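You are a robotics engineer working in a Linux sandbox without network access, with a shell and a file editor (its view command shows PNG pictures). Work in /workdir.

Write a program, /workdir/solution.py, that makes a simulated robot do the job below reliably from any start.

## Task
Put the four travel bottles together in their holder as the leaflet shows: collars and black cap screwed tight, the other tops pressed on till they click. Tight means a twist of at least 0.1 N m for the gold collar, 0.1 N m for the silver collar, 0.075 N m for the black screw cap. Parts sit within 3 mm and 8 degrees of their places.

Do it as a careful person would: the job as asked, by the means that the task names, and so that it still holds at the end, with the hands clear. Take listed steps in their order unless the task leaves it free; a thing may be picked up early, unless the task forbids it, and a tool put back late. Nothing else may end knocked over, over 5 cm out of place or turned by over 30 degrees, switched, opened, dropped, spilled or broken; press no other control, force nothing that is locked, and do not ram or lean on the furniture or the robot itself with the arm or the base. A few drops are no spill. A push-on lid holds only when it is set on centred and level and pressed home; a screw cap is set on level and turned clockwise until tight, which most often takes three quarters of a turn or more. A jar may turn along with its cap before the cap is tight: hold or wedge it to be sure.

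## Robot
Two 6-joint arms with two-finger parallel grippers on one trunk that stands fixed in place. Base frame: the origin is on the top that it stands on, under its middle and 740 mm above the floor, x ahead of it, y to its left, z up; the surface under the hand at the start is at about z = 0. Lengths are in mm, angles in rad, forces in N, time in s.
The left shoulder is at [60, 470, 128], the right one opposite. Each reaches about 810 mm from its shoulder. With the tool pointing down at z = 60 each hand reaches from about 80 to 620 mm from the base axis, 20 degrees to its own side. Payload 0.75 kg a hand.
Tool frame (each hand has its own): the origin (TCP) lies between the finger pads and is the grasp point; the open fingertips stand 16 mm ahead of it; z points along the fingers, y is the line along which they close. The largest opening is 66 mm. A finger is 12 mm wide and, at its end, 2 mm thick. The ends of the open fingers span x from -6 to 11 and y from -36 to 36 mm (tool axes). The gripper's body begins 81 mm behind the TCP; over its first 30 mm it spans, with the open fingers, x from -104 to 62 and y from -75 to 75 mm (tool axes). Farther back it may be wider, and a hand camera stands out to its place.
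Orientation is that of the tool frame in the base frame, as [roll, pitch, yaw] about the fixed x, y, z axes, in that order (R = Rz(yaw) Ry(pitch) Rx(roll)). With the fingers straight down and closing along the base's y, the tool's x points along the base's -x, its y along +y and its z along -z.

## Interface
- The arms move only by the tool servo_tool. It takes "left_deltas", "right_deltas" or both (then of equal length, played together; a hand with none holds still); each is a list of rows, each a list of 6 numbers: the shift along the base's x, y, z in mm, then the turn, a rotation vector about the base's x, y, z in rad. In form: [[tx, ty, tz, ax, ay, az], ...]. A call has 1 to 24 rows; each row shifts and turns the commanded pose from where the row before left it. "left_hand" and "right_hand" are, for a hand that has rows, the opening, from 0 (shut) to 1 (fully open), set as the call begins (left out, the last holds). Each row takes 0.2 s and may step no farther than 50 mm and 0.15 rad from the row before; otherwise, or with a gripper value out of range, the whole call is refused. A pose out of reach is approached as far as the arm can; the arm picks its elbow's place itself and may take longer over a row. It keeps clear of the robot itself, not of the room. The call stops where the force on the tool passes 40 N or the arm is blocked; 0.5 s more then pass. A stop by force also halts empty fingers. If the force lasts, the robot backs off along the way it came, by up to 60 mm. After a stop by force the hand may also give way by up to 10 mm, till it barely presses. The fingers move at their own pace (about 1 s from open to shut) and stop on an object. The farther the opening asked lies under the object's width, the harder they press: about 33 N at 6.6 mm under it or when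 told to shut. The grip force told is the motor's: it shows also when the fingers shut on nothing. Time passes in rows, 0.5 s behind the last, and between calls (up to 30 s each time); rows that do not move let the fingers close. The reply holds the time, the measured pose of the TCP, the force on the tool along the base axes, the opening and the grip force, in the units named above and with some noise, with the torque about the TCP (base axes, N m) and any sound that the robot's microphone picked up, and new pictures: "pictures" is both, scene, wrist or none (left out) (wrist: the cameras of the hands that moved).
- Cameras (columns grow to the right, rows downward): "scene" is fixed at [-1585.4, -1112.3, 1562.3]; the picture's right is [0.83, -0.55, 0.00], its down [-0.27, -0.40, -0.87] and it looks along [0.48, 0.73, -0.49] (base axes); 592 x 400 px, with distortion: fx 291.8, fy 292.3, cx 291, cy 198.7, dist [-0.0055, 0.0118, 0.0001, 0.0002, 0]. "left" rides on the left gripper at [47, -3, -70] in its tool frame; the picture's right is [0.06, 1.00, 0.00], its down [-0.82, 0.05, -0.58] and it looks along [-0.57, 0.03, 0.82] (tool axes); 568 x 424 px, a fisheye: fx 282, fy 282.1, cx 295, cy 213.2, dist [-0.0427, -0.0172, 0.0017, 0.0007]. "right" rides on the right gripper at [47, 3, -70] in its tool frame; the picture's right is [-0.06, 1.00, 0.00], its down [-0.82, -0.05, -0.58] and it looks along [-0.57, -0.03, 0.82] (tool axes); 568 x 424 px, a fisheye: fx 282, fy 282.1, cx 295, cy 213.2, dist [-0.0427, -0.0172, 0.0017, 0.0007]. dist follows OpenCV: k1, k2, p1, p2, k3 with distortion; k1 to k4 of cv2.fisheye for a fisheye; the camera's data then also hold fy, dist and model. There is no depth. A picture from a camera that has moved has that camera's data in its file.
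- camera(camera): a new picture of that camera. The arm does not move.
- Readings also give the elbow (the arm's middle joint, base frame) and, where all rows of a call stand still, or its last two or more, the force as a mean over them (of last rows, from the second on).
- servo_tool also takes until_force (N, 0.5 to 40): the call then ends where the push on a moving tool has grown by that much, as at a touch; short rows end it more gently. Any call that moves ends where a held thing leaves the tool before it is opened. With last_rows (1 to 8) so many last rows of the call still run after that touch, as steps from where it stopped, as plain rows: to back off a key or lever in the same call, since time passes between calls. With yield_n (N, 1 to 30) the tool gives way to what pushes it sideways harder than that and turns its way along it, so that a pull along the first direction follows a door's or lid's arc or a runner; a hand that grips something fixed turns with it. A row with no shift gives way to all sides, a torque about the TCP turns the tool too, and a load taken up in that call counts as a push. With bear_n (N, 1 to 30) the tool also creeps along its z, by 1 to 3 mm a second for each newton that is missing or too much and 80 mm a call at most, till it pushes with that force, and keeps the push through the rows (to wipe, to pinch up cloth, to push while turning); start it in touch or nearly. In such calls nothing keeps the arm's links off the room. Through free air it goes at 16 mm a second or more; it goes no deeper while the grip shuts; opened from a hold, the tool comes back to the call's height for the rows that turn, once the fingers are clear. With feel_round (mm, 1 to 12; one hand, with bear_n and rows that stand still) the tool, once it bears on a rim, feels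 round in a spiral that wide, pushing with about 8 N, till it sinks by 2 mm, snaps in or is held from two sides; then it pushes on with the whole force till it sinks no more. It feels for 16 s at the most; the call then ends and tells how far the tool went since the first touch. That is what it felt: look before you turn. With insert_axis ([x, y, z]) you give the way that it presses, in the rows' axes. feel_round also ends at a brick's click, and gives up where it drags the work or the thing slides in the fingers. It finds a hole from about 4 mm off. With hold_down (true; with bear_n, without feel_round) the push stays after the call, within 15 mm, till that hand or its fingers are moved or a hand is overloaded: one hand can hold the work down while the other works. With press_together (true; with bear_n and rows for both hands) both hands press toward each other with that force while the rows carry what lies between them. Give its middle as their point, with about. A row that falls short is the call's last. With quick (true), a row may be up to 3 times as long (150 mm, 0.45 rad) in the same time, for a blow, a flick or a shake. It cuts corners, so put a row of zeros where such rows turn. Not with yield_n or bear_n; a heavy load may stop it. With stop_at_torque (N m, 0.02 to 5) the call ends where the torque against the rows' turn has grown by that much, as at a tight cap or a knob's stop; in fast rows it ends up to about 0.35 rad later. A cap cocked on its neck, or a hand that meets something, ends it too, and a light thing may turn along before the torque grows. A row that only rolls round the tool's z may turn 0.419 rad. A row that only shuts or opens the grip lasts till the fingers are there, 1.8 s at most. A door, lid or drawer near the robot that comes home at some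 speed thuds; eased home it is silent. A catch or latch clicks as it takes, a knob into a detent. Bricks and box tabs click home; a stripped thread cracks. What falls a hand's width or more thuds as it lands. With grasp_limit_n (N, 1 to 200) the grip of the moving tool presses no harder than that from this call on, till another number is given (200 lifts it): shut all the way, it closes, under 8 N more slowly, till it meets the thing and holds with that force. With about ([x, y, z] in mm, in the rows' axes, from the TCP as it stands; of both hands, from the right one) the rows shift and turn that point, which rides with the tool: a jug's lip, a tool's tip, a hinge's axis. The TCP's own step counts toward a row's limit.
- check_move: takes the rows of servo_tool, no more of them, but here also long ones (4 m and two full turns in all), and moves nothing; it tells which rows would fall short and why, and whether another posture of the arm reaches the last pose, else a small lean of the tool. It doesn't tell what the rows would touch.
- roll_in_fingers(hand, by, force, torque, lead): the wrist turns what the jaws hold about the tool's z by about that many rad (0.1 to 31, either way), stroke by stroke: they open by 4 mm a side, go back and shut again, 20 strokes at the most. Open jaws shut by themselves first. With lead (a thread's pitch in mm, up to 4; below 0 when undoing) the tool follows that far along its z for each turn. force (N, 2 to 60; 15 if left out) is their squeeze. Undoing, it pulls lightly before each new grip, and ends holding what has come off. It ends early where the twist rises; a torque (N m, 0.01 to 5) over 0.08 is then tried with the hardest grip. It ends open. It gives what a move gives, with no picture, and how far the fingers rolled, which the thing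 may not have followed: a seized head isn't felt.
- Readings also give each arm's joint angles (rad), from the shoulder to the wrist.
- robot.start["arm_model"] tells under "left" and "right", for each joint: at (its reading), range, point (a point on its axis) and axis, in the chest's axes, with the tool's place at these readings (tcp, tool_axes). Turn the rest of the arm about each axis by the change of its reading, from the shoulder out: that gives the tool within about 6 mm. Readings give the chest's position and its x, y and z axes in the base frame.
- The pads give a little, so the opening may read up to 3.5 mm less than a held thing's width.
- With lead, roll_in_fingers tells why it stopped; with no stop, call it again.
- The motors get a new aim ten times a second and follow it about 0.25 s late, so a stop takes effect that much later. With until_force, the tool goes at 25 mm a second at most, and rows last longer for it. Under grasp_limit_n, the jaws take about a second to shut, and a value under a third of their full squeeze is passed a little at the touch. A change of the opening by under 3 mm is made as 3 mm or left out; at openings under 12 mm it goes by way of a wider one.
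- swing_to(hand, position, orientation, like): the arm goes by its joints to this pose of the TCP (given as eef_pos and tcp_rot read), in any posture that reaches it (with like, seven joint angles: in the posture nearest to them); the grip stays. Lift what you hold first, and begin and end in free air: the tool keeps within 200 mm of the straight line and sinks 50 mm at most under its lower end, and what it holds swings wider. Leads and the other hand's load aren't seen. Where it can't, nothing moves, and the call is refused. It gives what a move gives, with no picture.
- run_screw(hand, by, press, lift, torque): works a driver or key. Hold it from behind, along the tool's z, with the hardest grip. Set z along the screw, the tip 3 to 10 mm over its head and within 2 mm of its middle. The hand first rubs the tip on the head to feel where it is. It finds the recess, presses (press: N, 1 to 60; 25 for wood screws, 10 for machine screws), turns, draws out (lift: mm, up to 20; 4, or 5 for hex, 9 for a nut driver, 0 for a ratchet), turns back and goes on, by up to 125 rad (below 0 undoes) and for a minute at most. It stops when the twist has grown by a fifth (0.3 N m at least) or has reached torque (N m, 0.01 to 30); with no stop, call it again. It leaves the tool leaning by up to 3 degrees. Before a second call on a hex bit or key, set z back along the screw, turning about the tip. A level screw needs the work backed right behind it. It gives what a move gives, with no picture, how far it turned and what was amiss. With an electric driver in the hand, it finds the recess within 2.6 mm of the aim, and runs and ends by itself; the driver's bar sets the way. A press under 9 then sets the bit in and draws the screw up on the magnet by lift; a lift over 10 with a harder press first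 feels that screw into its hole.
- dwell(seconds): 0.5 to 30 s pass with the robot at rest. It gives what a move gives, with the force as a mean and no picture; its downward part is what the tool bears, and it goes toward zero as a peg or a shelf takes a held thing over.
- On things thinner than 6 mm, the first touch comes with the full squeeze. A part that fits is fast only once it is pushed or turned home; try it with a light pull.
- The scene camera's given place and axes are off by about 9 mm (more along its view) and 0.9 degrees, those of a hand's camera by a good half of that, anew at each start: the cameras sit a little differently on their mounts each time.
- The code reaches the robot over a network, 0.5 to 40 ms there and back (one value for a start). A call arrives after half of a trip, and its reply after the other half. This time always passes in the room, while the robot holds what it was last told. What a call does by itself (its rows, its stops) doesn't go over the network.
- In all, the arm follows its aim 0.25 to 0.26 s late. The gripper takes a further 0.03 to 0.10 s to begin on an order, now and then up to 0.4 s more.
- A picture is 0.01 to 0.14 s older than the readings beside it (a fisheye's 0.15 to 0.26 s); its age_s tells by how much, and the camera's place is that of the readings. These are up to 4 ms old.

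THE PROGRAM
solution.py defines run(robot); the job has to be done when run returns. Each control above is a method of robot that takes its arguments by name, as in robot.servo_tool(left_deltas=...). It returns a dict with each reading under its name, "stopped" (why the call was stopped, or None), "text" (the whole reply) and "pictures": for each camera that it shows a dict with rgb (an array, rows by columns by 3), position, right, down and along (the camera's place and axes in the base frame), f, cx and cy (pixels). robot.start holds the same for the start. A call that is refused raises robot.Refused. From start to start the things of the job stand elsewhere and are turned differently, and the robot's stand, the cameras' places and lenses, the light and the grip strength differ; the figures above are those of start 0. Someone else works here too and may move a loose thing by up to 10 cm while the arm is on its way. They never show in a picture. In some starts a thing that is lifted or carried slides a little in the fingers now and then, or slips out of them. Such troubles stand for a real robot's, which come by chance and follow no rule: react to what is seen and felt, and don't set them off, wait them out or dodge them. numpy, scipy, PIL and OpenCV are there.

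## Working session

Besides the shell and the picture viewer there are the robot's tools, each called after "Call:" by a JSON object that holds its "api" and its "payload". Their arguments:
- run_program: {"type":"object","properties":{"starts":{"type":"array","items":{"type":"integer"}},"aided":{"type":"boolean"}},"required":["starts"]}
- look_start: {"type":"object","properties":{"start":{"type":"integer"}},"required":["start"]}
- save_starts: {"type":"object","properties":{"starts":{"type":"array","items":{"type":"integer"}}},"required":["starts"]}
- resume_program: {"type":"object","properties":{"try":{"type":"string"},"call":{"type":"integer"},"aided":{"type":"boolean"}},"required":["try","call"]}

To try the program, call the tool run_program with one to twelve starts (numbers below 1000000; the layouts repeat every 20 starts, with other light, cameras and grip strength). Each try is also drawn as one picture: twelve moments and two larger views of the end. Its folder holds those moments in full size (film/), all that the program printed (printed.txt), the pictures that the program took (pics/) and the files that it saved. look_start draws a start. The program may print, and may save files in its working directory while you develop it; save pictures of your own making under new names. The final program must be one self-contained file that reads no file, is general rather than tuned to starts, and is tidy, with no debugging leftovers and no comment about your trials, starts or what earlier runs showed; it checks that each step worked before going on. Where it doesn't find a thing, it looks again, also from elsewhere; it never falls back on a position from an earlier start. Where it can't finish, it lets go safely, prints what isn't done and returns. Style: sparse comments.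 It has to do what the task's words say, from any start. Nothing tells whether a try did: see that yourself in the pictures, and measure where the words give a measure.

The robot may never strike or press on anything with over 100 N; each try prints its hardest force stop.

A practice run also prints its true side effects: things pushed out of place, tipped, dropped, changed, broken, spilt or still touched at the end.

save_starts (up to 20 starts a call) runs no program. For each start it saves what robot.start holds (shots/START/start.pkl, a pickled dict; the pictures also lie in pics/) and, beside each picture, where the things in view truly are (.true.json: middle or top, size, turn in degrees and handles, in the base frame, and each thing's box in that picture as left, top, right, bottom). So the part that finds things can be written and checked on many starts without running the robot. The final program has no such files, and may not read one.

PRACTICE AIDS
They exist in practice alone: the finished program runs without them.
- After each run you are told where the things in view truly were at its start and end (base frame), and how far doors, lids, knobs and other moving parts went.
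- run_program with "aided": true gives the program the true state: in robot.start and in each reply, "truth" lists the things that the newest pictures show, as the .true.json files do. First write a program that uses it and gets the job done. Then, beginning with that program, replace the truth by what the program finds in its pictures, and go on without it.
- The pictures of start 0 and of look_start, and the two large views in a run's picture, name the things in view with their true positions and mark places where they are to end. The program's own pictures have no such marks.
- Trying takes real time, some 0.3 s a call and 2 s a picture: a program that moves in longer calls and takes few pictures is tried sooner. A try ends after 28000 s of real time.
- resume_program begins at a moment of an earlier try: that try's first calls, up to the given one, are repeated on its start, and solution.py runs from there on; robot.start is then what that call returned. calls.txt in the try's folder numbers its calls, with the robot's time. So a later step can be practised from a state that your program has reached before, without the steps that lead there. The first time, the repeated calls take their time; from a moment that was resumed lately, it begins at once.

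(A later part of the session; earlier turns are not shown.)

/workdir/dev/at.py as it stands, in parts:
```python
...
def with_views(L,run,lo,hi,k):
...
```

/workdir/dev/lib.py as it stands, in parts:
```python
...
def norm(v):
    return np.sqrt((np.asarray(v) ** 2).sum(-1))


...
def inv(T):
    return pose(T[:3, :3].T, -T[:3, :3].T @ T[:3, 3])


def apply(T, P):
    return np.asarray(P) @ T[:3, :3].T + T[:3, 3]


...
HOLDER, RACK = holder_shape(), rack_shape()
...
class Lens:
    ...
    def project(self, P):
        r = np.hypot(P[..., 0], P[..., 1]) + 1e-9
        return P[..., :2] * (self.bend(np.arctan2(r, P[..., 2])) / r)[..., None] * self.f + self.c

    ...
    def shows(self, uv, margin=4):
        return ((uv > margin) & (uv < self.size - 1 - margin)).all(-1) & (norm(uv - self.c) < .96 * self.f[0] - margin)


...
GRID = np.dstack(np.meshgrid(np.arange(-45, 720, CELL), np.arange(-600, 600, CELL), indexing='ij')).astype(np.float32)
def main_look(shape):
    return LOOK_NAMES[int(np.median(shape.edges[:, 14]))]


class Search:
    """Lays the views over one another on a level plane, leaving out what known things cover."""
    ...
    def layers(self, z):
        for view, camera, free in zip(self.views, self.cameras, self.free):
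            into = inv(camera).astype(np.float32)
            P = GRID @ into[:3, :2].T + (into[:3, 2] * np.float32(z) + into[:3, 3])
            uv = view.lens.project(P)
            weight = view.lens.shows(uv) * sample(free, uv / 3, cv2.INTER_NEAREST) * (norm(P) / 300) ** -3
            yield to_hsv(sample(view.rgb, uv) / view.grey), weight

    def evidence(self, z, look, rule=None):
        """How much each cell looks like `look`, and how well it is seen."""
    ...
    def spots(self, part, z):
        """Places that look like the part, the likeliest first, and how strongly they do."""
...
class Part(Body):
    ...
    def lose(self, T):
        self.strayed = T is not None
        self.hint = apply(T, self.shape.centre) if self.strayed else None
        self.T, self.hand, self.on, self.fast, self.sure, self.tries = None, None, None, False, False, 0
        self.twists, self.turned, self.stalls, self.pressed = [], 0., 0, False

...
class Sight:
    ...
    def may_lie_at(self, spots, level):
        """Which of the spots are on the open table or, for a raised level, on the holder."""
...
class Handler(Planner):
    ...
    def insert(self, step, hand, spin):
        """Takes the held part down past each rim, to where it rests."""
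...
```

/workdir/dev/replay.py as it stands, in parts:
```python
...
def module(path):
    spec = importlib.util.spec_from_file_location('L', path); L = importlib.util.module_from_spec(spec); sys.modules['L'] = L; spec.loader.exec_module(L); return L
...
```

```bash
cd /workdir && cat src/d_sight.py && grep -n "LOOKS" -A14 src/b_things.py src/b_shapes.py src/c_view.py | head -70; cat dev/at.py
```

```text
# A stance is the angle of a part's axis from the upright.
UPRIGHT, LYING, INVERTED, LEANING = 0, 90, 180, (20, 45, 70, 110)
ROLLING = 'blue cap', 'black screw cap', 'red bulb', 'roller ball'


class Part(Body):
    """Its origin is the middle of its lower end, and its z points to its upper end."""

    def __init__(self, name, shape, stance):
        super().__init__(name, shape)
        self.usual, self.square = stance, name in POCKETS
        self.height, self.width = shape.high[2], 2 * shape.high[0]
        self.foot = 2 * shape.corners[shape.corners[:, 2] < .5, 0].max()
        self.home = None
        self.lose(None)

    def lose(self, T):
        self.strayed = T is not None
        self.hint = apply(T, self.shape.centre) if self.strayed else None
        self.T, self.hand, self.on, self.fast, self.sure, self.tries = None, None, None, False, False, 0
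        self.twists, self.turned, self.stalls, self.pressed = [], 0., 0, False

    @property
    def stance(self):
        return UPRIGHT if self.T[2, 2] > .75 else INVERTED if self.T[2, 2] < -.75 else LYING

    @property
    def middle(self):
        return apply(self.T, self.shape.centre)

    @property
    def flipped(self):
        return self.T @ pose(ry(math.pi), self.height * UP)

    @property
    def stances(self):
        """Those to look for, once it may have fallen."""
        return sorted((UPRIGHT, LYING, INVERTED), key=lambda s: s != self.usual) + list(LEANING if self.home else ())

    def grounded(self, R, spot):
        return pose(R, np.r_[spot - (R @ self.shape.centre)[:2], -(self.shape.corners @ R[2]).min()])

    def resting(self, stance, spot, yaw, roll=0.):
        slope = stance - PROPPED.get(self.name, 0) * (stance == LYING)
        return self.grounded(rz(yaw) @ ry(slope * DEG) @ rz(roll), spot)

    def doubt(self, T, shift, turn, about=None):
        """Covariance of the pose, from deviations about the part's middle or another point."""
        A = carry_over(T[:3, 3] - (apply(T, self.shape.centre) if about is None else about))
        return A @ spread(shift, turn) @ A.T

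    def guesses(self, stance, spot):
        tipped = stance not in (UPRIGHT, INVERTED)
        yaws = range(0, 360, 30) if tipped else range(0, 90, 18) if self.square else [0]
        rise, tilt = (4, 9) if stance in LEANING else (.2, .2)
        for yaw, roll in itertools.product(yaws, (0, 45) if tipped and self.square else [0]):
            T = self.resting(stance, spot, yaw * DEG, roll * DEG)
            T = shifted(T, T[:3, :3] @ (self.shape.centre - self.shape.bulk) * [1, 1, 0])
            yield T, self.doubt(T, (4, 4, rise), (tilt, tilt, 12 * (len(yaws) > 1)))


class Sight:
    """Finds things in the pictures and keeps the scene up to date."""

    def __init__(self, link):
        self.holder, self.rack, self.leaflet = Body('holder', HOLDER), Body('rack', RACK), Body('leaflet', LEAFLET)
        self.parts = {name: Part(name, shape, LYING if name in (*ROLLING, *HANGS) else UPRIGHT)
                      for name, shape in SHAPES.items()}
        self.scene = Scene(link, [self.holder, self.rack, self.leaflet, *self.parts.values()])

    def track(self, view, body, image=None, leeway=None, least=.55):
        """Takes the body's place in this picture into the scene. It may have moved by `leeway` since last seen."""
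        scene, image = self.scene, view.image() if image is None else image
        fit, moved = scene.fit(view, image, body), False
        if leeway is not None and fit.count and (fit.quality < .85 or fit.surprise > 40):
            loose = scene.fit(view, image, body, leeway)
            gain = loose.count * loose.quality / (fit.count * fit.quality + 1)
            if fit.surprise < 40:
                moved = loose.quality > fit.quality + .15 and gain > 1.15
            else:
                moved = loose.quality > fit.quality - .05 and loose.count > .7 * fit.count
            fit = loose if moved else fit
        fit.taken = fit.count >= 12 and fit.quality > least and fit.surprise < 40
        if fit.taken:
            if leeway is not None and (moved or scene.mismatch(view, body, fit) > 22):
                self.loosen(body, leeway)
            scene.absorb(view, body, fit)
        return fit

    def borne_by(self, body):
        return [part for part in self.parts.values() if part.on is body]

    def loosen(self, body, noise):
        """The body may have moved, with all that is on it."""
        rows = np.zeros((len(self.scene.P), 6))
        for part in [body] + self.borne_by(body):
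            rows[part.at] = carry_over(part.T[:3, 3] - body.T[:3, 3])
        self.scene.P += rows @ noise @ rows.T

    def tell_ends(self, view, part):
        """Turns the part end for end if its outline, or the rim of its mouth, fits better so."""
        scene, image, scores = self.scene, view.image(), []
        poses = part.T, part.flipped
        if part.stance == LYING:
            poses = part.T, pose(p=part.middle) @ pose(rz(math.pi)) @ pose(p=-part.middle) @ part.T
        doubts = [part.doubt(T, (2, 2, .2), (0, 0, 3)) for T in poses]
        for part.T, doubt in zip(poses, doubts):
            fit = scene.fit(view, image, part, doubt)
            rim = part.shape.edges[fit.rows, 13] == RIM if fit.count else np.zeros(0, bool)
            scores.append(fit.quality + (fit.found[rim].mean() if rim.sum() > 12 else .42))
        part.T = poses[0]
        if scores[1] > scores[0]:
            scene.put(part, poses[1], doubts[1])
            self.track(view, part, image)

    def calibrate(self, views):
        """Finds the holder, and from it each arm's errors. False unless both cameras have seen it well."""
        scene, holder, found = self.scene, self.holder, []
        for view in views:
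            search = Search(scene, [view])
            score, T, scale = search.fixture(holder, (.92, 1, 1.08))
            if score > .2:
                camera = search.cameras[0]
                T = shifted(T, (camera[:3, 3] - T[:3, 3] - 26 * UP) * (1 - 1 / scale))
                fit = Fit(view.lens, view.image(), HOLDER, inv(camera) @ T, spread(5, 3), scene.others(view))
                if fit.quality > .65 and fit.count > 120:
                    found.append((view, fit, (camera @ fit.T)[:2, 3]))
        spot = np.median([f[2] for f in found] or [(0, 0)], 0)
        found = [f for f in found if norm(f[2] - spot) < 90]
        if any(sum(f[0].h == h for f in found) < 2 for h in HANDS):
            return False
        scene.put(holder, pose(p=[*spot, 0]), spread((50, 50, 0), (0, 0, 5)))
        for h in HANDS:
            for view in [v for v in views if v.h == h][:3]:
                self.track(view, scene.jaws[h])
        prior = scene.P.copy()
        for view, fit, _ in found:
            soft = np.linalg.inv(np.eye(6) + fit.information @ spread(1, 1.5))
            fit.information, fit.pull = soft @ fit.information, soft @ fit.pull
            scene.absorb(view, holder, fit)
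        for _ in range(2):
            fits = [(view, scene.fit(view, view.image(), holder, spread(1, .3))) for view in views]
            scene.P = prior.copy()
            for view, fit in fits:
                if fit.quality > .6 and fit.count > 60:
                    scene.absorb(view, holder, fit)
        return True

    def find_rack(self, views):
        score, T, _ = Search(self.scene, views).fixture(self.rack)
        if score > .3:
            self.scene.put(self.rack, T, spread((4, 4, 0), (0, 0, 2)))
            if sum(self.track(view, self.rack).taken for view in self.nearest(views, T[:3, 3], 8)) < 2:
                self.rack.T = None
        return self.rack.T is not None

    def find_leaflet(self, views):
        score, T, _ = Search(self.scene, views).fixture(self.leaflet)
        if score > .3:
            self.scene.put(self.leaflet, T, spread(0, 0))
        return self.leaflet.T is not None

    def nearest(self, views, point, n):
        ranked = []
        for view in views:
            P = apply(inv(self.scene.camera(view)[0]), point)
            hidden = any(crossings(shape, T, P[None], 2.)[0] < .6 for shape, T in self.scene.others(view))
            if view.lens.shows(view.lens.project(P), 15) and not hidden:
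                ranked.append((norm(P) / unit(P)[2] ** .5, view))
        return [view for _, view in sorted(ranked, key=lambda r: r[0])[:n]]

    def try_poses(self, part, views, guesses):
        """How well the part fits in the best of these poses at one spot, and the scene as it would then be."""
        scene, memo, ranked = self.scene, self.scene.memo(), []
        views, best = self.nearest(views, apply(guesses[0][0], part.shape.centre), 4), (0., None)
        images = [view.image() for view in views]
        for T, noise in guesses if views else ():
            scene.put(part, T, noise)
            fit = scene.fit(views[0], images[0], part)
            ranked.append((fit.count and fit.quality + .3 * fit.filled - .002 * fit.surprise, T, noise))
        for _, T, noise in sorted(ranked, key=lambda r: -r[0])[:3]:
            scene.restore(memo)
            scene.put(part, T, noise)
            fits = [self.track(view, part, image, least=.4) for view, image in zip(views, images)]
            score = sum(f.count ** .5 * f.quality * ramp(f.filled, .2, .6) * math.exp(-f.surprise / 100)
                        for f in fits if f.count) / (1 + sum(f.count ** .5 for f in fits))
            if score > best[0]:
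                best = score, scene.memo()
        scene.restore(memo)
        return best

    def is_there(self, part, views):
        """Whether a loose part still shows where it was."""
        return self.try_poses(part, views, [(part.T, part.doubt(part.T, (2, 2, .2), (.2, .2, 4)))])[0] > .6

    def hung(self, part, hole):
        T = pose(self.rack.T[:3, :3], hole - HANGS[part.name] * UP)
        return [(T, part.doubt(T, (2, 2, .5), (1, 1, 0)))]

    def hole_for(self, part, views):
        """The hanging parts look much alike, so all that are sought share out the rack's free holes together."""
        sought = [self.parts[name] for name in HANGS if self.parts[name].T is None]
        free = [hole for hole in apply(self.rack.T, [(0, y, RACK.high[2]) for y in HOLES])
                if all(norm((other.middle - hole)[:2]) > 15 for other in self.borne_by(self.rack))]
        scores = [[self.try_poses(other, views, self.hung(other, hole))[0] for hole in free] for other in sought]
        return free[linear_sum_assignment(scores, maximize=True)[1][sought.index(part)]]

    def may_lie_at(self, spots, level):
        """Which of the spots are on the open table or, for a raised level, on the holder."""
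        points = np.c_[spots, np.full(len(spots), 15)]
        if level:
            return HOLDER.distance(apply(inv(self.holder.T), points)) < 2
        clear = (spots[:, 0] > TABLE_EDGE) & (spots[:, 0] < self.holder.T[0, 3] + BACKGROUND.low[0])
        for h in HANDS:
            clear &= norm(spots - shoulder(h)[:2]) > 135
        return clear & (self.leaflet.T is None or LEAFLET.distance(apply(inv(self.leaflet.T), points)) > 15)

    def candidates(self, part, search, stances):
        """Groups of poses to try, each with what the part would stand on, and how unlikely that is."""
        if part.name in HANGS:
            yield self.hung(part, self.hole_for(part, search.views)), self.rack, 0
        if part.home:
            T, base = part.home
            yield [(T, part.doubt(T, (1, 1, 2), (1, 1, 0)))], base, 0
            tipped = [T @ pose(rz(yaw * DEG) @ ry(50 * DEG), -2 * UP) for yaw in range(0, 360, 30)]
            yield [(T, part.doubt(T, 2, 10)) for T in tipped], None, .04
        for stance, level in itertools.product(stances, (0, HOLDER.high[2])[:1 + bool(part.home)]):
            z = level + apply(part.resting(stance, (0, 0), 0), part.shape.centre)[2]
            spots, strengths = search.spots(part, z)
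            possible = np.nonzero(self.may_lie_at(spots, level))[0]
            for k in possible[:2 if level or stance in LEANING else 12 if stance == part.usual else 6]:
                if strengths[k] > .35 * strengths[possible[0]]:
                    guesses = [(shifted(T, level * UP), doubt) for T, doubt in part.guesses(stance, spots[k])]
                    yield guesses, None, .12 * (stance == INVERTED) + .08 * (stance in LEANING)

    def find(self, part, search, stances, least):
        """Puts the part where it fits best, if that is good enough; else notes that spot as worth a closer look."""
        best = .4, 0., None, None
        for guesses, on, penalty in self.candidates(part, search, stances):
            score, memo = self.try_poses(part, search.views, guesses)
            if score - penalty > best[0]:
                best, part.hint = (score - penalty, score, memo, on), apply(guesses[0][0], part.shape.centre)
            if best[0] > .85:
                break
        _, score, memo, on = best
        if score > least - .08 * part.square:
            self.scene.restore(memo)
            part.on = on
            search.exclude(part)
        return part.T is not None
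src/b_shapes.py:4:LOOKS = {
src/b_shapes.py-5-    'blue': (227, 22, .25, 2, .12, 9), 'green': (132, 35, .25, 2, .10, 9), 'orange': (22, 7, .54, 2, .25, 9),
src/b_shapes.py-6-    'magenta': (342, 12, .45, 2, .25, 9), 'red': (4, 10, .48, 2, .25, 9), 'gold': (52, 11, .25, 2, .15, 9),
src/b_shapes.py-7-    'pink': (348, 18, .25, 2, .35, 9), 'wood': (35, 10, .25, .72, .30, 9), 'black': (0, 999, -1, .35, -1, .72),
src/b_shapes.py-8-    'white': (0, 999, -1, .22, .62, 9), 'silver': (0, 999, -1, .30, .12, 9)}
src/b_shapes.py:9:LOOK_NAMES = list(LOOKS)
src/b_shapes.py:10:LOOK_TABLE = np.array(list(LOOKS.values()), np.float32)
src/b_shapes.py-11-OUTLINE, CREASE, FOOT, RIM = range(4)
src/b_shapes.py-12-
src/b_shapes.py-13-
src/b_shapes.py-14-def edge_points(a, b, n1, n2, kind, look, slop):
src/b_shapes.py-15-    """Rows of: point, tangent, the two face normals, length, kind of edge, look, and how far off it may lie."""
src/b_shapes.py-16-    length = norm(b - a)
src/b_shapes.py-17-    n = max(1, round(length / 1.5))
src/b_shapes.py-18-    rest = np.r_[(b - a) / length, n1, n2, length / n, kind, LOOK_NAMES.index(look), slop]
src/b_shapes.py-19-    return np.c_[a + np.outer((np.arange(n) + .5) / n, b - a), np.tile(rest, (n, 1))]
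src/b_shapes.py-20-
src/b_shapes.py-21-
src/b_shapes.py-22-class Solid:
src/b_shapes.py-23-    """A convex piece. Without a look it only hides and obstructs."""
src/b_shapes.py-24-
--
src/c_view.py:37:    off = abs((h + 25 * (s - .3) * (hue == LOOKS['gold'][0]) - hue + 180) % 360 - 180)
src/c_view.py-38-    worst = np.minimum.reduce([(spread - off) / 6, (s - s_low) / .12, (s_high - s) / .12,
src/c_view.py-39-                               (v - v_low) / .12, (v_high - v) / .12])
src/c_view.py-40-    return np.clip(worst + .5, 0, 1)
src/c_view.py-41-
src/c_view.py-42-
src/c_view.py-43-def to_hsv(colours):
src/c_view.py-44-    return cv2.cvtColor(np.maximum(colours, 0).astype(np.float32), cv2.COLOR_RGB2HSV)
src/c_view.py-45-
src/c_view.py-46-
src/c_view.py-47-class View:
src/c_view.py-48-    """A hand camera's picture with the readings of its moment."""
src/c_view.py-49-
src/c_view.py-50-    def __init__(self, picture, h, joints, openings):
src/c_view.py-51-        self.rgb, self.lens, self.h, self.joints, self.openings = picture['rgb'], Lens(picture), h, joints, openings
"""at_step(L, run, k): a Job in the state noted just before step k's first take"""
import sys, re, pickle, glob; sys.path.insert(0,'/workdir/dev')
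from replay import *
from sheet import calls
import functools
@functools.lru_cache(2)
def data(run):
    N=[]; f=open(f'/workdir/runs/{run}/looks.pkl','rb')
    while True:
        try: N.append(pickle.load(f))
        except Exception: break
    return N,calls(run),open(f'/workdir/runs/{run}/out.txt').read()
def at_call(L,run,i,k):
    N,C,t=data(run); job=L.Job(Tape(run,0)); n=[n for n in N if n[0]<=i][-1]; sc=job.scene
    sc.x,sc.seen_from=n[3].copy(),dict(n[4])
    for b,(T,h) in zip(sc.bodies,n[5]): b.T,b.hand=T,h
    job.link.reply=[c[2] for c in C[:i+1] if 'time_s' in c[2]][-1]; job.active=n[1]
    job.room.background=[(L.BACKGROUND,L.pose(p=job.sight.holder.T[:3,3]))]
    for j,st in enumerate(L.STEPS):
        p=job.parts[st.name]; p.on=job.base(st) if j<k else job.sight.rack if st.name in L.HANGS and p.T is not None and p.T[2,2]>.9 else None
    job.due=L.STEPS[k]
    return job
def at_step(L,run,k):
    m=re.search(r'\[(\d+) \d+s\] '+L.STEPS[k].name+' take',data(run)[2])
    if not m: return None
    job=at_call(L,run,int(m.group(1)),k)
    return None if any(p.T is None or p.hand for p in job.parts.values()) else job
def with_views(L,run,lo,hi,k):
    job=at_call(L,run,hi,k); C=data(run)[1]; V=[]; last=job.link.reply
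    job.scene.P=pickle.load(open('/tmp/st_031_start106_s4.pkl','rb'))['memo'][1]
    for i in range(lo,hi+1):
        if 'time_s' in C[i][2]: job.link.reply=C[i][2]
        for h,p in C[i][2].get('pictures',{}).items(): v=job.scene.view(h,p); v.idx=i; V.append(v)
    job.link.reply=last
    return job,V
```

```bash
cd /workdir && cat src/k_job.py src/j_handle.py
```

```text
# ---------------------------------------------------------------- the job

class Job(Handler):
    surveys, in_doubt = 0, False

    def check_end(self, part):
        """From afar a part's two ends can look alike: looks closely which is which."""
        headings, slopes, distance = np.arange(-90, 91, 30) * DEG, (35, 20), 140
        if part.stance == LYING:
            mouth = (part.shape.edges[:, 13] == RIM).any()
            headings = (np.array([0, 180, 20, -20, 160, 200]) + 90 * (not mouth)) * DEG + math.atan2(*part.T[1::-1, 2])
            slopes, distance = (50, 35) if mouth else (20, 35, 10), 125
        view = self.look_at(part.middle, headings, distance, slopes) or self.look_at(part.middle, headings, 175, slopes)
        if view:
            self.observe(view)
            self.sight.tell_ends(view, part)
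            if not self.observe(view, part)[0]:
                raise Lost(part)
            part.sure = True

    def glance(self, point, headings, distance):
        view = self.look_at(point, np.array(headings) * DEG, distance, (20, 35))
        if view:
            self.observe(view)
        return [view] if view else []

    def survey_anew(self):
        self.surveys += 1
        return self.survey(NEAR + OUTER, self.surveys)

    def seek(self, part, views=()):
        """Looks round where the part last was, then everywhere, and closely at whatever may be it."""
        views, last, checked = list(views), part.hint, []
        rounds = [(-15, 0, 15), (-70, -50, -30), (30, 50, 70)] * (last is not None) + [None]

        def shown_in(pictures, least=.7):
            return bool(pictures) and self.sight.find(part, Search(self.scene, pictures), part.stances, least)

        part.hint = last if views else None
        while True:
            if part.hint is not None and len(checked) < 4 and all(norm(part.hint - spot) > 15 for spot in checked):
                checked.append(part.hint)
                new = self.glance(part.hint, range(-90, 91, 30), 160)
                if shown_in(new):
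                    return True
            elif rounds:
                headings = rounds.pop(0)
                new = self.glance(last * [1, 1, 0], headings, 240) if headings else self.survey_anew()
            else:
                return shown_in(views, .62)
            views += new
            if shown_in(views):
                return True

    def locate(self, views, disturbed):
        """Finds the parts whose places aren't known: all in these views first, then one by one."""
        search, lost = Search(self.scene, views), [part for part in self.parts.values() if part.T is None]
        for part in lost:
            self.sight.find(part, search, part.stances if disturbed else [] if part.name in HANGS else [part.usual], .7)
        for part in lost:
            if part.T is None:
                self.seek(part, views)

    def take_stock(self):
        """Finds the fixtures and all the parts."""
        sight, views = self.sight, []
        for change in (0, 3, 2):
            views += self.survey(NEAR, change)
            if (sight.holder.T is not None or sight.calibrate(views)) and sight.find_rack(views):
                break
        if sight.holder.T is None:
            raise Trouble('the holder is not to be seen')
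        self.room.background = [(BACKGROUND, pose(p=sight.holder.T[:3, 3]))]
        sight.find_leaflet(views)
        for view in self.survey(OUTER):
            self.observe(view)
            views.append(view)
        if sight.rack.T is None and not sight.find_rack(views):
            raise Trouble('the rack is not to be seen')
        if sight.leaflet.T is None:
            sight.find_leaflet(views)
        self.locate(views, False)

    def take_stock_again(self):
        """A part that fell may have knocked others, or two may have been mixed up."""
        views = self.survey_anew()
        for view in views:
            self.observe(view)
        for part in self.loose_parts():
            if not self.sight.is_there(part, views):
                part.lose(part.T)
        self.locate(views, True)

    def loose_parts(self):
        return [part for part in self.parts.values() if part.T is not None and not part.on and not part.hand]

    def fetch(self, step):
        """Picks the part up; if it is hemmed in, a neighbour instead."""
        part = self.parts[step.name]
        if part.name in ROLLING and not part.sure:
            self.check_end(part)
        near = [other for other in self.loose_parts() if other is not part and norm(other.middle - part.middle) < 90]
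        for other in [part] + sorted(near, key=lambda other: norm(other.middle - part.middle)):
            lift, grasp = self.lift(other), self.plan(STEP_OF[other.name])
            if grasp:
                return self.take(STEP_OF[other.name], *grasp).rise(lift, free=False)
        raise Lost(part, 'no way to grip it')

    def deliver(self, step):
        part = self.parts[step.name]
        hand = self.hands[part.hand]
        self.check_hold(hand)
        unsure = part.name in ROLLING and not part.sure
        place, spin = self.destination(step, self.grip.width, 8 * (part.tries + unsure) + step.slant_cost(part.T))
        if place.onward:
            part.sure, part.tries = part.sure and not part.tries, 0
            return self.set_down(part, hand, place.T @ pose(rz(spin)))
        part.tries += 1
        self.insert(step, hand, spin)
        plumb = hand.tool[2, 2] < PLUMB
        if step.shallow and plumb:
            return self.press_or_lift(step, hand)
        if step.rest and not step.screwed:
            part.fast = self.press(hand, (10, 16, 22) if plumb else (), step.rest + 2)
        self.leave(step, hand)

    def screw(self, step):
        hand = self.take(step, *self.approach(step, [step.grips[0]], wound=True))
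        self.parts[step.name].fast = self.stroke(step, hand)
        self.leave(step, hand)

    def click(self, step):
        """Presses the part home with the fingertips, unless it is narrow and isn't seen to stand there."""
        part, self.link.heard = self.parts[step.name], ''
        hand, goal, seen = self.come_to(step, *self.approach(step, step.pushes), opening=step.pushes[0].width)
        part.pressed = True
        if seen or part.width > 25:
            hand.ease(goal(4))
            hand.settle(goal(4), height=2)
            hand.ease(goal(-1.5), speed=.1, free=False)
            part.fast = self.press(hand, (10, 16, 22, 28), step.rest + 6)
            hand.push(0, 1)
            self.leave(step, hand)

    def askew(self, step):
        return step.rest and self.base(step).T[2, 2] < math.cos(2.5 * DEG)

    def straighten(self, step):
        """Frees a bottle that has jammed aslant in its pocket, by its top."""
        part, bottle = self.parts[step.name], STEP_OF[step.bottle]
        hand = self.take(step, *self.approach(step, step.from_above))
        T = self.scene.placed(part)[0]
        level = pose(turn_onto(T[:3, 2], UP) @ T[:3, :3], self.target(bottle)[:3, 3] + step.seat * UP) @ inv(part.T)
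        hand.ease(shifted(level, 3 * UP), free=False)
        hand.settle(shifted(level, 3 * UP))
        hand.ease(level, free=False)
        for other in STEPS:
            if self.parts[other.name] in self.stack(step):
                self.seat(other)
        self.leave(step, hand)

    def tug(self, step):
        """Grips a part that gave no click, to press it again."""
        self.link.heard = ''
        self.press_or_lift(step, self.take(step, *self.approach(step, step.from_above)))

    def press_or_lift(self, step, hand):
        """Presses the gripped part home; failing a click, lifts it.

        It is fast if its bottle comes along. Else it stays in the hand; if it has strayed and its ends look alike,
        it is taken to be upside down.
        """
        part, bottle = self.parts[step.name], self.base(step)
        part.fast = self.press(hand, (10, 16, 22, 28), step.rest + 2)
        if part.fast:
            return self.leave(step, hand)
        hand.push(0, 1)
        low = hand.tool
        hand.rise(14, speed=.15, look=True, free=False)
        view = hand.view()
        image, standing, qualities = view.image(), bottle.T, []
        for share in (1, .6, 0):
            bottle.T = shifted(standing, share * (hand.tool[:3, 3] - low[:3, 3]))
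            qualities.append(self.scene.fit(view, image, bottle, spread(.7, 1.5)).quality)
        part.pressed, part.fast = False, max(qualities) > qualities[-1]
        if part.fast:
            hand.ease(low, free=False)
            hand.push(5, 2)
            self.leave(step, hand)
        else:
            part.tries += 1
            self.bumped = True
            self.jostled(step)
            if step.shallow and part.strayed:
                part.T = part.flipped
            hand.rise(step.gates[0] + 10, free=False)

    def recover(self, trouble):
        hand = self.hands[self.active]
        lost = trouble.part if isinstance(trouble, Lost) else None
        if hand.held and not self.grip.holds(hand.opening, 1):
            lost, self.in_doubt = hand.held, True
        if lost and lost.on is self.sight.rack:
            self.in_doubt = True
            for part in self.sight.borne_by(lost.on):
                part.lose(part.T)
        elif lost:
            lost.lose(self.scene.placed(lost)[0])
        hand.mishaps.append(hand.bound_for)
        if isinstance(trouble, Blocked):
            hand.arm.forget_aim()
        if not hand.held:
            hand.grip(STROKE if hand.tool[2, 3] > 150 else hand.opening + 8)
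        if isinstance(trouble, Blocked):
            hand.arm.run([hand.raised(hand.arm.q, 30)], .3, free=False)

    def carry_out(self, step):
        part, troubles, straightened, placed = self.parts[step.name], 0, 0, None
        self.due = step
        for hand in self.hands.values():
            hand.mishaps.clear()
        for _ in range(40):
            held = self.hands[self.active].held
            part.home = shifted(self.target(step), step.rest * UP), self.base(step)
            try:
                if held:
                    placed = None
                    self.deliver(STEP_OF[held.name])
                elif self.in_doubt:
                    self.in_doubt = False
                    self.take_stock_again()
                elif part.T is None:
                    if not self.seek(part):
                        if placed is None:
                            raise Trouble('not found')
                        part.T, part.pressed = placed, True
                        self.seat(step)
                elif part.on is not self.base(step):
                    self.fetch(step)
                elif step.screwed and not part.fast:
                    self.screw(step)
                elif step.rest and not part.fast and (part.pressed or step.pointed):
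                    self.tug(step)
                elif step.rest and not part.fast:
                    self.click(step)
                elif self.askew(step) and straightened < 2:
                    straightened += 1
                    self.straighten(step)
                else:
                    return
            except Trouble as trouble:
                troubles += 1
                placed = part.T if part.on is self.base(step) else placed
                self.recover(trouble)
                if troubles > 8:
                    raise
        raise Trouble('too many tries')

    def lay_down(self, hand):
        """Lowers the held part right where it is until it touches, and lets go."""
        part = hand.held
        lowest = apply(self.scene.placed(part)[0], part.shape.corners)[:, 2].min()
        hand.rise(-lowest, speed=.1, free=False, until_force=12)
        self.release(part, hand)
        hand.rise(50)

    def withdraw(self):
        """Sets down whatever is held, and parks the hand."""
        hand, self.due = self.hands[self.active], None
        for attempt in range(4):
            try:
                if hand.held and attempt < 2:
                    self.deliver(STEP_OF[hand.held.name])
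                elif hand.held:
                    self.lay_down(hand)
                return hand.travel(station(hand.h, *PARKED), STROKE)
            except Trouble as trouble:
                self.recover(trouble)
        hand.grip(STROKE)


def run(robot):
    job, open_steps = Job(robot), list(STEPS)
    try:
        job.take_stock()
        while open_steps:
            job.carry_out(open_steps[0])
            open_steps.pop(0)
    except Exception as trouble:
        print(f'Stopped ({trouble}). Not in place: ' + ', '.join(step.name for step in open_steps))
    job.withdraw()
# ---------------------------------------------------------------- handling one part

PECKS = (0, 0), (0, 0), (1, 0), (-1, 0), (0, 1), (0, -1), (2, 0), (-2, 0), (0, 2), (0, -2), (3, 0), (-3, 0)
FULL_TURN, TIGHT = 10., .1


class Handler(Planner):
    grip, bumped = None, False

    def leeways(self, part):
        """How far the part may have moved unnoticed: likely, and at most."""
        if part.hand:
            doubt = part.doubt(part.T, (2, .3, 2), (.7, 6 if self.bumped else 1.2, 3 * part.square), PAD)
        elif part.on is self.sight.holder:
            doubt = spread((.7, .7, .3), (1.2, 1.2, 2))
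        elif part.on is self.sight.rack:
            doubt = part.doubt(part.T, (1, 1, 2), (1, 1, 0))
        elif part.on:
            return [spread((.2, .2, 1.5), 0)]
        else:
            doubt = part.doubt(part.T, (2, 2, .2), (0, 0, 5 * (part.square or part.stance == LYING)))
        return doubt, 9 * doubt

    def observe(self, view, *focus):
        """Updates the scene from the view; tells which of the parts in focus were seen."""
        sight, image, eye = self.sight, view.image(), self.scene.camera(view)[0][:3, 3]
        if view.openings[view.h] > STROKE - .5:
            sight.track(view, self.scene.jaws[view.h], image)
        for body in (sight.holder, sight.rack):
            if body.T is not None and norm(body.T[:3, 3] - eye) < 330:
                sight.track(view, body, image)
        return [any(sight.track(view, part, image, leeway, least).taken
                    for leeway, least in zip(self.leeways(part), (.5, .6))) for part in focus]

    def stack(self, step):
        """The step's bottle and what is on it."""
        return [p for p in self.parts.values() if p.on and (step.bottle or step.name) in (p.name, p.on.name)]

    def watch(self, step, view):
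        """Observes the step's part along with what it goes onto; true if the part was seen."""
        part, eye = self.parts[step.name], self.scene.camera(view)[0][:3, 3]
        near = [p for p in self.stack(step) if p is not part and norm(p.middle - eye) < 220]
        return self.observe(view, *near, part)[-1]

    def jostled(self, step):
        """A touched bottle may have shifted in its pocket."""
        bottle = self.parts[step.bottle or step.name]
        if bottle.on:
            self.sight.loosen(bottle, spread((.6, .6, 0), (0, 0, 1)))

    def hover(self, hand, tool, least, opening):
        """The lowest posture above the tool pose that has room all round."""
        found = None
        for z in range(int(least), int(least) + 100, 12):
            q = self.scene.joints_for(hand.h, shifted(tool, z * UP))
            found = found if q is None else q
            if q is None or hand.gap_at(q, opening) > 11:
                break
        if found is None:
            raise Trouble('out of reach')
        return found

    def roomy(self, part, tool, most=18):
        """The widest opening, up to that much over the part's width, that leaves the fingers room."""
        widths = np.minimum(STROKE, self.grip.width + np.arange(most, 7, -10 / 3))
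        return next((w for w in widths if self.room.gap(tool, w, [part], floor=6) > 3), widths[-1])

    def check_hold(self, hand):
        if not self.grip.holds(hand.opening, 1):
            raise Trouble('not in the fingers')

    def come_to(self, step, h, grip, spin, opening=None):
        """Brings the hand over the part, looking as it goes. Gives the hand, its goal, and whether the part showed."""
        part, hand, self.grip = self.parts[step.name], self.use(h), grip

        def goal(z=0.):
            tool = part.T @ pose(rz(spin)) @ inv(grip.T)
            lowest = apply(tool, fingers_apart(2 * grip.width))[:, 2].min()
            return shifted(tool, (z + max(0, .5 - lowest)) * UP)

        planned, opening = goal(), opening or self.roomy(part, goal())
        hand.travel(self.hover(hand, planned, 30, opening), opening, look=True)
        for height in (part.height - grip.at + 9 if part.stance == UPRIGHT else part.width / 2 + 10, None):
            seen = self.watch(step, hand.view())
            if not seen and not height and part.on is not self.base(step):
                raise Lost(part)
            if norm(twist_to(planned, goal()) / [9, 9, 9, .25, .25, .25]) > 1:
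                raise Trouble('not as it was')
            if height:
                hand.move(goal(height), look=True)
        return hand, goal, seen

    def take(self, step, h, grip, spin):
        part, (hand, goal, _) = self.parts[step.name], self.come_to(step, h, grip, spin)
        opening = hand.opening
        hand.ease(goal(), speed=.2)
        hand.settle(goal())
        if hand.miss(goal(), PAD)[2] > -4.5:
            hand.grip(0, 6)
        if not grip.holds(hand.opening):
            hand.grip(opening)
            hand.rise(40)
            raise Lost(part) if part.on is self.base(step) and not self.in_place(step) else Trouble('missed')
        self.scene.put_in_hand(part, h, 0.)
        self.sight.loosen(part, part.doubt(part.T, (.3, 1.5, .3), (2, 1, 1), PAD))
        heights = (grip.at,) if abs(grip.T[1, 2]) > .5 else (grip.at - 10, grip.at + 10)
        self.scene.know(part, np.array([carry_over(z * part.T[:3, 2])[1] for z in heights]),
                        -np.array([apply(part.T, [0, 0, z])[1] for z in heights]), [.3] * len(heights))
        part.on, self.bumped = None, False
        return hand

    def release(self, part, hand):
        """Opens wide, since a thin wall can cling to a finger."""
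        hand.push(0, 1)
        hand.grip(self.roomy(part, hand.tool, 48), 2)
        self.scene.let_go(part, 0.)

    def set_down(self, part, hand, T):
        def goal(z):
            return shifted(T @ inv(part.T), z * UP)

        hand.travel(self.hover(hand, goal(0), 20, hand.opening), look=True)
        self.check_hold(hand)
        self.observe(hand.view(), part)
        hand.move(goal(4))
        hand.ease(goal(0), free=False)
        hand.push(4, 2)
        self.check_hold(hand)
        self.release(part, hand)
        self.scene.put(part, T, part.doubt(T, (3, 3, .2), (.2, .2, 4)))
        hand.rise(40, look=True)
        if not self.observe(hand.view(), part)[0]:
            raise Lost(part)

    def sunk(self, hand, goal, point=PAD):
        """Whether the held part gets below the goal, if need be with a light push."""
        if hand.miss(goal, point)[2] < 0:
            hand.push(5, 3)
        return hand.miss(goal, point)[2] >= 0

    def peck(self, step, hand, goal, gate, ahead, across):
        """Aims the held part a little aside and lowers it; false where it lands on the rim."""
        part, left = self.parts[step.name], unit(hand.tool[:3, 1] * [1, 1, 0])
        point = apply(part.T, [0, 0, min(step.gates[0] - gate, self.grip.at)])
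        aside = across * left + ahead * cross(left, UP)
        hand.ease(shifted(goal(gate + 4), aside), point, .2, look=True, free=False)
        self.check_hold(hand)
        self.watch(step, hand.view())
        hand.settle(shifted(goal(gate + 4), aside), point, .9, 2)
        hand.ease(shifted(goal(max(gate - 7, step.rest - 2 * (not step.shallow))), aside), point, .1, free=False)
        self.jostled(step)
        self.bumped = not self.sunk(hand, goal(max(gate - 4, step.rest + 3)), point)
        return not self.bumped

    def insert(self, step, hand, spin):
        """Takes the held part down past each rim, to where it rests."""
        part = self.parts[step.name]

        def goal(z):
            return shifted(self.target(step) @ pose(rz(spin)) @ inv(part.T), z * UP)

        hand.travel(self.hover(hand, goal(0), step.gates[0] + 18, hand.opening), look=True)
        self.check_hold(hand)
        self.watch(step, hand.view())
        self.link.heard = ''
        if all(any(self.peck(step, hand, goal, gate, *aside) for aside in PECKS) for gate in step.gates):
            if step.shallow:
                hand.push(6, 3)
            else:
                hand.rise(hand.miss(goal(step.rest - 2), PAD)[2], speed=.12, free=False)
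            if self.sunk(hand, goal(step.rest + 2)) or self.sunk(hand, goal(step.rest + 5)):
                return
        hand.rise(hand.miss(goal(step.gates[0] + 15), PAD)[2], speed=.2, free=False)
        raise Trouble('will not go in')

    def press(self, hand, forces, travel):
        """Bears down harder and harder till the part clicks, or the hand has sunk that far."""
        lowest = hand.tool[2, 3] - travel
        for force in forces:
            if 'snap' in self.link.heard or hand.tool[2, 3] < lowest or not hand.push(force, 3):
                break
        return 'snap' in self.link.heard

    def stroke(self, step, hand):
        """Turns the gripped part by small steps as far as the wrist goes; true once the twist shows it is tight."""
        part, side, gripped = self.parts[step.name], SIDE[hand.h], hand.opening
        twists, over, line = part.twists, 0, hand.arm.q
        while side * hand.arm.q[5] < 2.7 and hand.opening > gripped - 1.5:
            running = np.median(twists) if len(twists) > 3 else .15
            roll = .06 if twists and twists[-1] > running + .06 else .2
            if not hand.push(4, 2, roll, line, still=0):
                break
            part.turned += roll
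            twists.append(self.link.reply[hand.h + '_moment'][2])
            excess = twists[-1] - running - TIGHT
            over = over + 1 + (excess > .06) if excess > .01 else 0
            if over >= 4:
                hand.push(0, 1, -.05)
                part.stalls += 1
                return part.turned > .7 * FULL_TURN or part.stalls > 2
        return False

    def seat(self, step):
        """Notes the part as sitting on its place."""
        part, base = self.parts[step.name], self.base(step)
        turn = round(math.atan2(*(inv(base.T) @ part.T)[1::-1, 0]) / (math.pi / 2)) * math.pi / 2
        above = 0 if part.fast else step.rest * max(0, 1 - part.turned / FULL_TURN)
        noise = spread((.6, .6, .1), (.2, .2, 2)) if part.square else spread((.3, .3, 1), (.5, .5, 0))
        self.scene.put_on(part, base, inv(base.T) @ self.target(step) @ pose(rz(turn), above * UP), noise)
        part.on = base

    def in_place(self, step):
        """Looks for the part on its place from the side."""
        view = self.look_at(self.parts[step.name].middle, np.arange(-90, 91, 30) * DEG)
        return bool(view) and self.watch(step, view)

    def leave(self, step, hand):
        """Lets go of the part on its place, and looks how it sits."""
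        part = self.parts[step.name]
        if part.hand:
            self.release(part, hand)
        self.seat(step)
        self.jostled(step)
        hand.rise(35, look=True)
        if not (self.watch(step, hand.view()) or step.screwed or part.fast or self.in_place(step)):
            raise Lost(part)
```

```bash
cd /workdir && cat > /tmp/f3.py <<'E'
import sys,time; sys.path.insert(0,'/workdir/dev')
from at import *
import numpy as np, cv2
L=module('/workdir/dev/lib.py')
job,V=with_views(L,'037_start256',506,534,11); sc=job.scene; p=job.parts['spray head']; p.lose(None)
S=L.Search(sc,V)
P0=np.array([283,-74,36.])
i,j=np.unravel_index(np.argmin(np.linalg.norm(L.GRID-P0[:2],axis=2)),L.GRID.shape[:2])
print(L.main_look(p.shape), p.width,p.height)
tiles=[]
for v,(hsv,w),fr,cam in zip(V,S.layers(36),S.free,S.cameras):
    uv=v.lens.project(L.apply(L.inv(cam),P0))
    print(v.idx,v.h,uv.round(),hsv[i,j].round(2),round(float(w[i,j]),2))
    if v.lens.shows(uv,30):
        im=np.clip(v.rgb*(255 if v.rgb.max()<=2 else 1),0,255).astype(np.uint8).copy()
        m=cv2.resize(fr,(im.shape[1],im.shape[0]),interpolation=cv2.INTER_NEAREST)
        im2=im.copy(); im2[m==0]=(im2[m==0]*.5+[0,100,0]).astype(np.uint8)
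        x,y=uv.astype(int); 
        tiles.append(np.vstack([cv2.resize(a[y-30:y+30,x-30:x+30],(180,180)) for a in (im,im2)]))
cv2.imwrite('/tmp/t.png',np.hstack(tiles[:8])[...,::-1])
like,seen=S.evidence(36,'black')
np.set_printoptions(linewidth=200)
print(like[i-6:i+7,j-6:j+7].round(1))
sp,st=S.spots(p,36)
print(np.c_[sp,st,job.sight.may_lie_at(sp,26)][:25].round(2))
print(job.sight.holder.T[:3,3], L.HOLDER.high, L.HOLDER.low)
E
python /tmp/f3.py
```

```text
black 13.935748971470279 13.9
507 right [241. 152.] [27.15  0.12  0.29] 0.0
508 right [275. 199.] [229.42   0.35   0.61] 0.0
509 right [281. 160.] [2.39 0.07 0.33] 0.0
511 left [197. 190.] [26.55  0.14  0.28] 0.0
512 left [234. 107.] [55.69  0.38  1.57] 0.0
513 left [226. 133.] [4.35 0.07 0.31] 0.0
514 left [188. 318.] [229.19   0.43   0.51] 0.0
515 left [ 49. 220.] [226.49   0.66   0.6 ] 0.0
516 left [-5. 91.] [0. 0. 0.] 0.0
517 left [14. 74.] [0. 0. 0.] 0.0
518 left [89. 94.] [42.78  0.61  0.89] 0.0
519 left [238. 384.] [226.67   0.62   0.67] 0.0
520 left [100. 271.] [29.39  0.19  0.21] 0.0
521 left [ 60. 177.] [331.23   0.06   0.34] 0.0
523 right [358. 140.] [349.63   0.05   0.45] 0.0
524 right [359.  25.] [155.44   0.02   0.64] 0.0
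525 right [295.  82.] [348.09   0.08   0.39] 0.0
526 right [369. 305.] [329.87   0.02   0.46] 0.0
527 right [525. 233.] [29.13  0.14  0.19] 0.0
528 right [583. 101.] [0. 0. 0.] 0.0
529 right [566.  59.] [0. 0. 0.] 0.0
530 right [469.  45.] [334.97   0.04   0.39] 0.0
531 right [336. 376.] [340.23   0.02   0.83] 0.0
532 right [462. 282.] [30.24  0.21  0.19] 0.0
533 right [496. 206.] [27.15  0.12  0.21] 0.0
534 right [392. 352.] [24.34  0.81  0.6 ] 0.0
[[0. 0. 0. 0. 0. 0. 0. 0. 0. 0. 0. 0. 0.]
 [0. 0. 0. 0. 0. 0. 0. 0. 0. 0. 0. 0. 0.]
 [0. 0. 0. 0. 0. 0. 0. 0. 0. 0. 0. 0. 0.]
 [0. 0. 0. 0. 0. 0. 0. 0. 0. 0. 0. 0. 0.]
 [0. 0. 0. 0. 0. 0. 0. 0. 0. 0. 0. 0. 0.]
 [0. 0. 0. 0. 0. 0. 0. 0. 0. 0. 0. 0. 0.]
 [0. 0. 0. 0. 0. 0. 0. 0. 0. 0. 0. 0. 0.]
 [0. 0. 0. 0. 0. 0. 0. 0. 0. 0. 0. 0. 0.]
 [0. 0. 0. 0. 0. 0. 0. 0. 0. 0. 0. 0. 0.]
 [0. 0. 0. 0. 0. 0. 0. 0. 0. 0. 0. 0. 0.]
 [0. 0. 0. 0. 0. 0. 0. 0. 0. 0. 0. 0. 0.]
 [0. 0. 0. 0. 0. 0. 0. 0. 0. 0. 0. 0. 0.]
 [0. 0. 0. 0. 0. 0. 0. 0. 0. 0. 0. 0. 0.]]
[[ -45.    453.      0.51    0.  ]
 [ 573.    159.      0.49    0.  ]
 [ -45.   -519.      0.47    0.  ]
 [ -45.    471.      0.47    0.  ]
 [ -33.    405.      0.46    0.  ]
 [ -45.   -462.      0.46    0.  ]
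 [ 165.    465.      0.45    0.  ]
 [ 144.    396.      0.44    0.  ]
 [ -33.    525.      0.43    0.  ]
 [ -45.   -438.      0.42    0.  ]
 [ 129.    378.      0.42    0.  ]
 [ 159.    426.      0.42    0.  ]
 [ -30.   -405.      0.42    0.  ]
 [ 114.    372.      0.42    0.  ]
 [ -45.    432.      0.41    0.  ]
 [ -45.    492.      0.4     0.  ]
 [ 111.   -558.      0.39    0.  ]
 [ 372.   -351.      0.36    0.  ]
 [ 507.    546.      0.36    0.  ]
 [ 609.    180.      0.35    0.  ]
 [ 717.    153.      0.35    0.  ]
 [ 609.   -576.      0.33    0.  ]
 [ 186.   -297.      0.32    0.  ]
 [  27.   -369.      0.3     0.  ]
 [ 144.   -408.      0.29    0.  ]]
[ 290.64 -136.65    0.  ] [ 32. 147.  26.] [ -32. -147.    0.]
```

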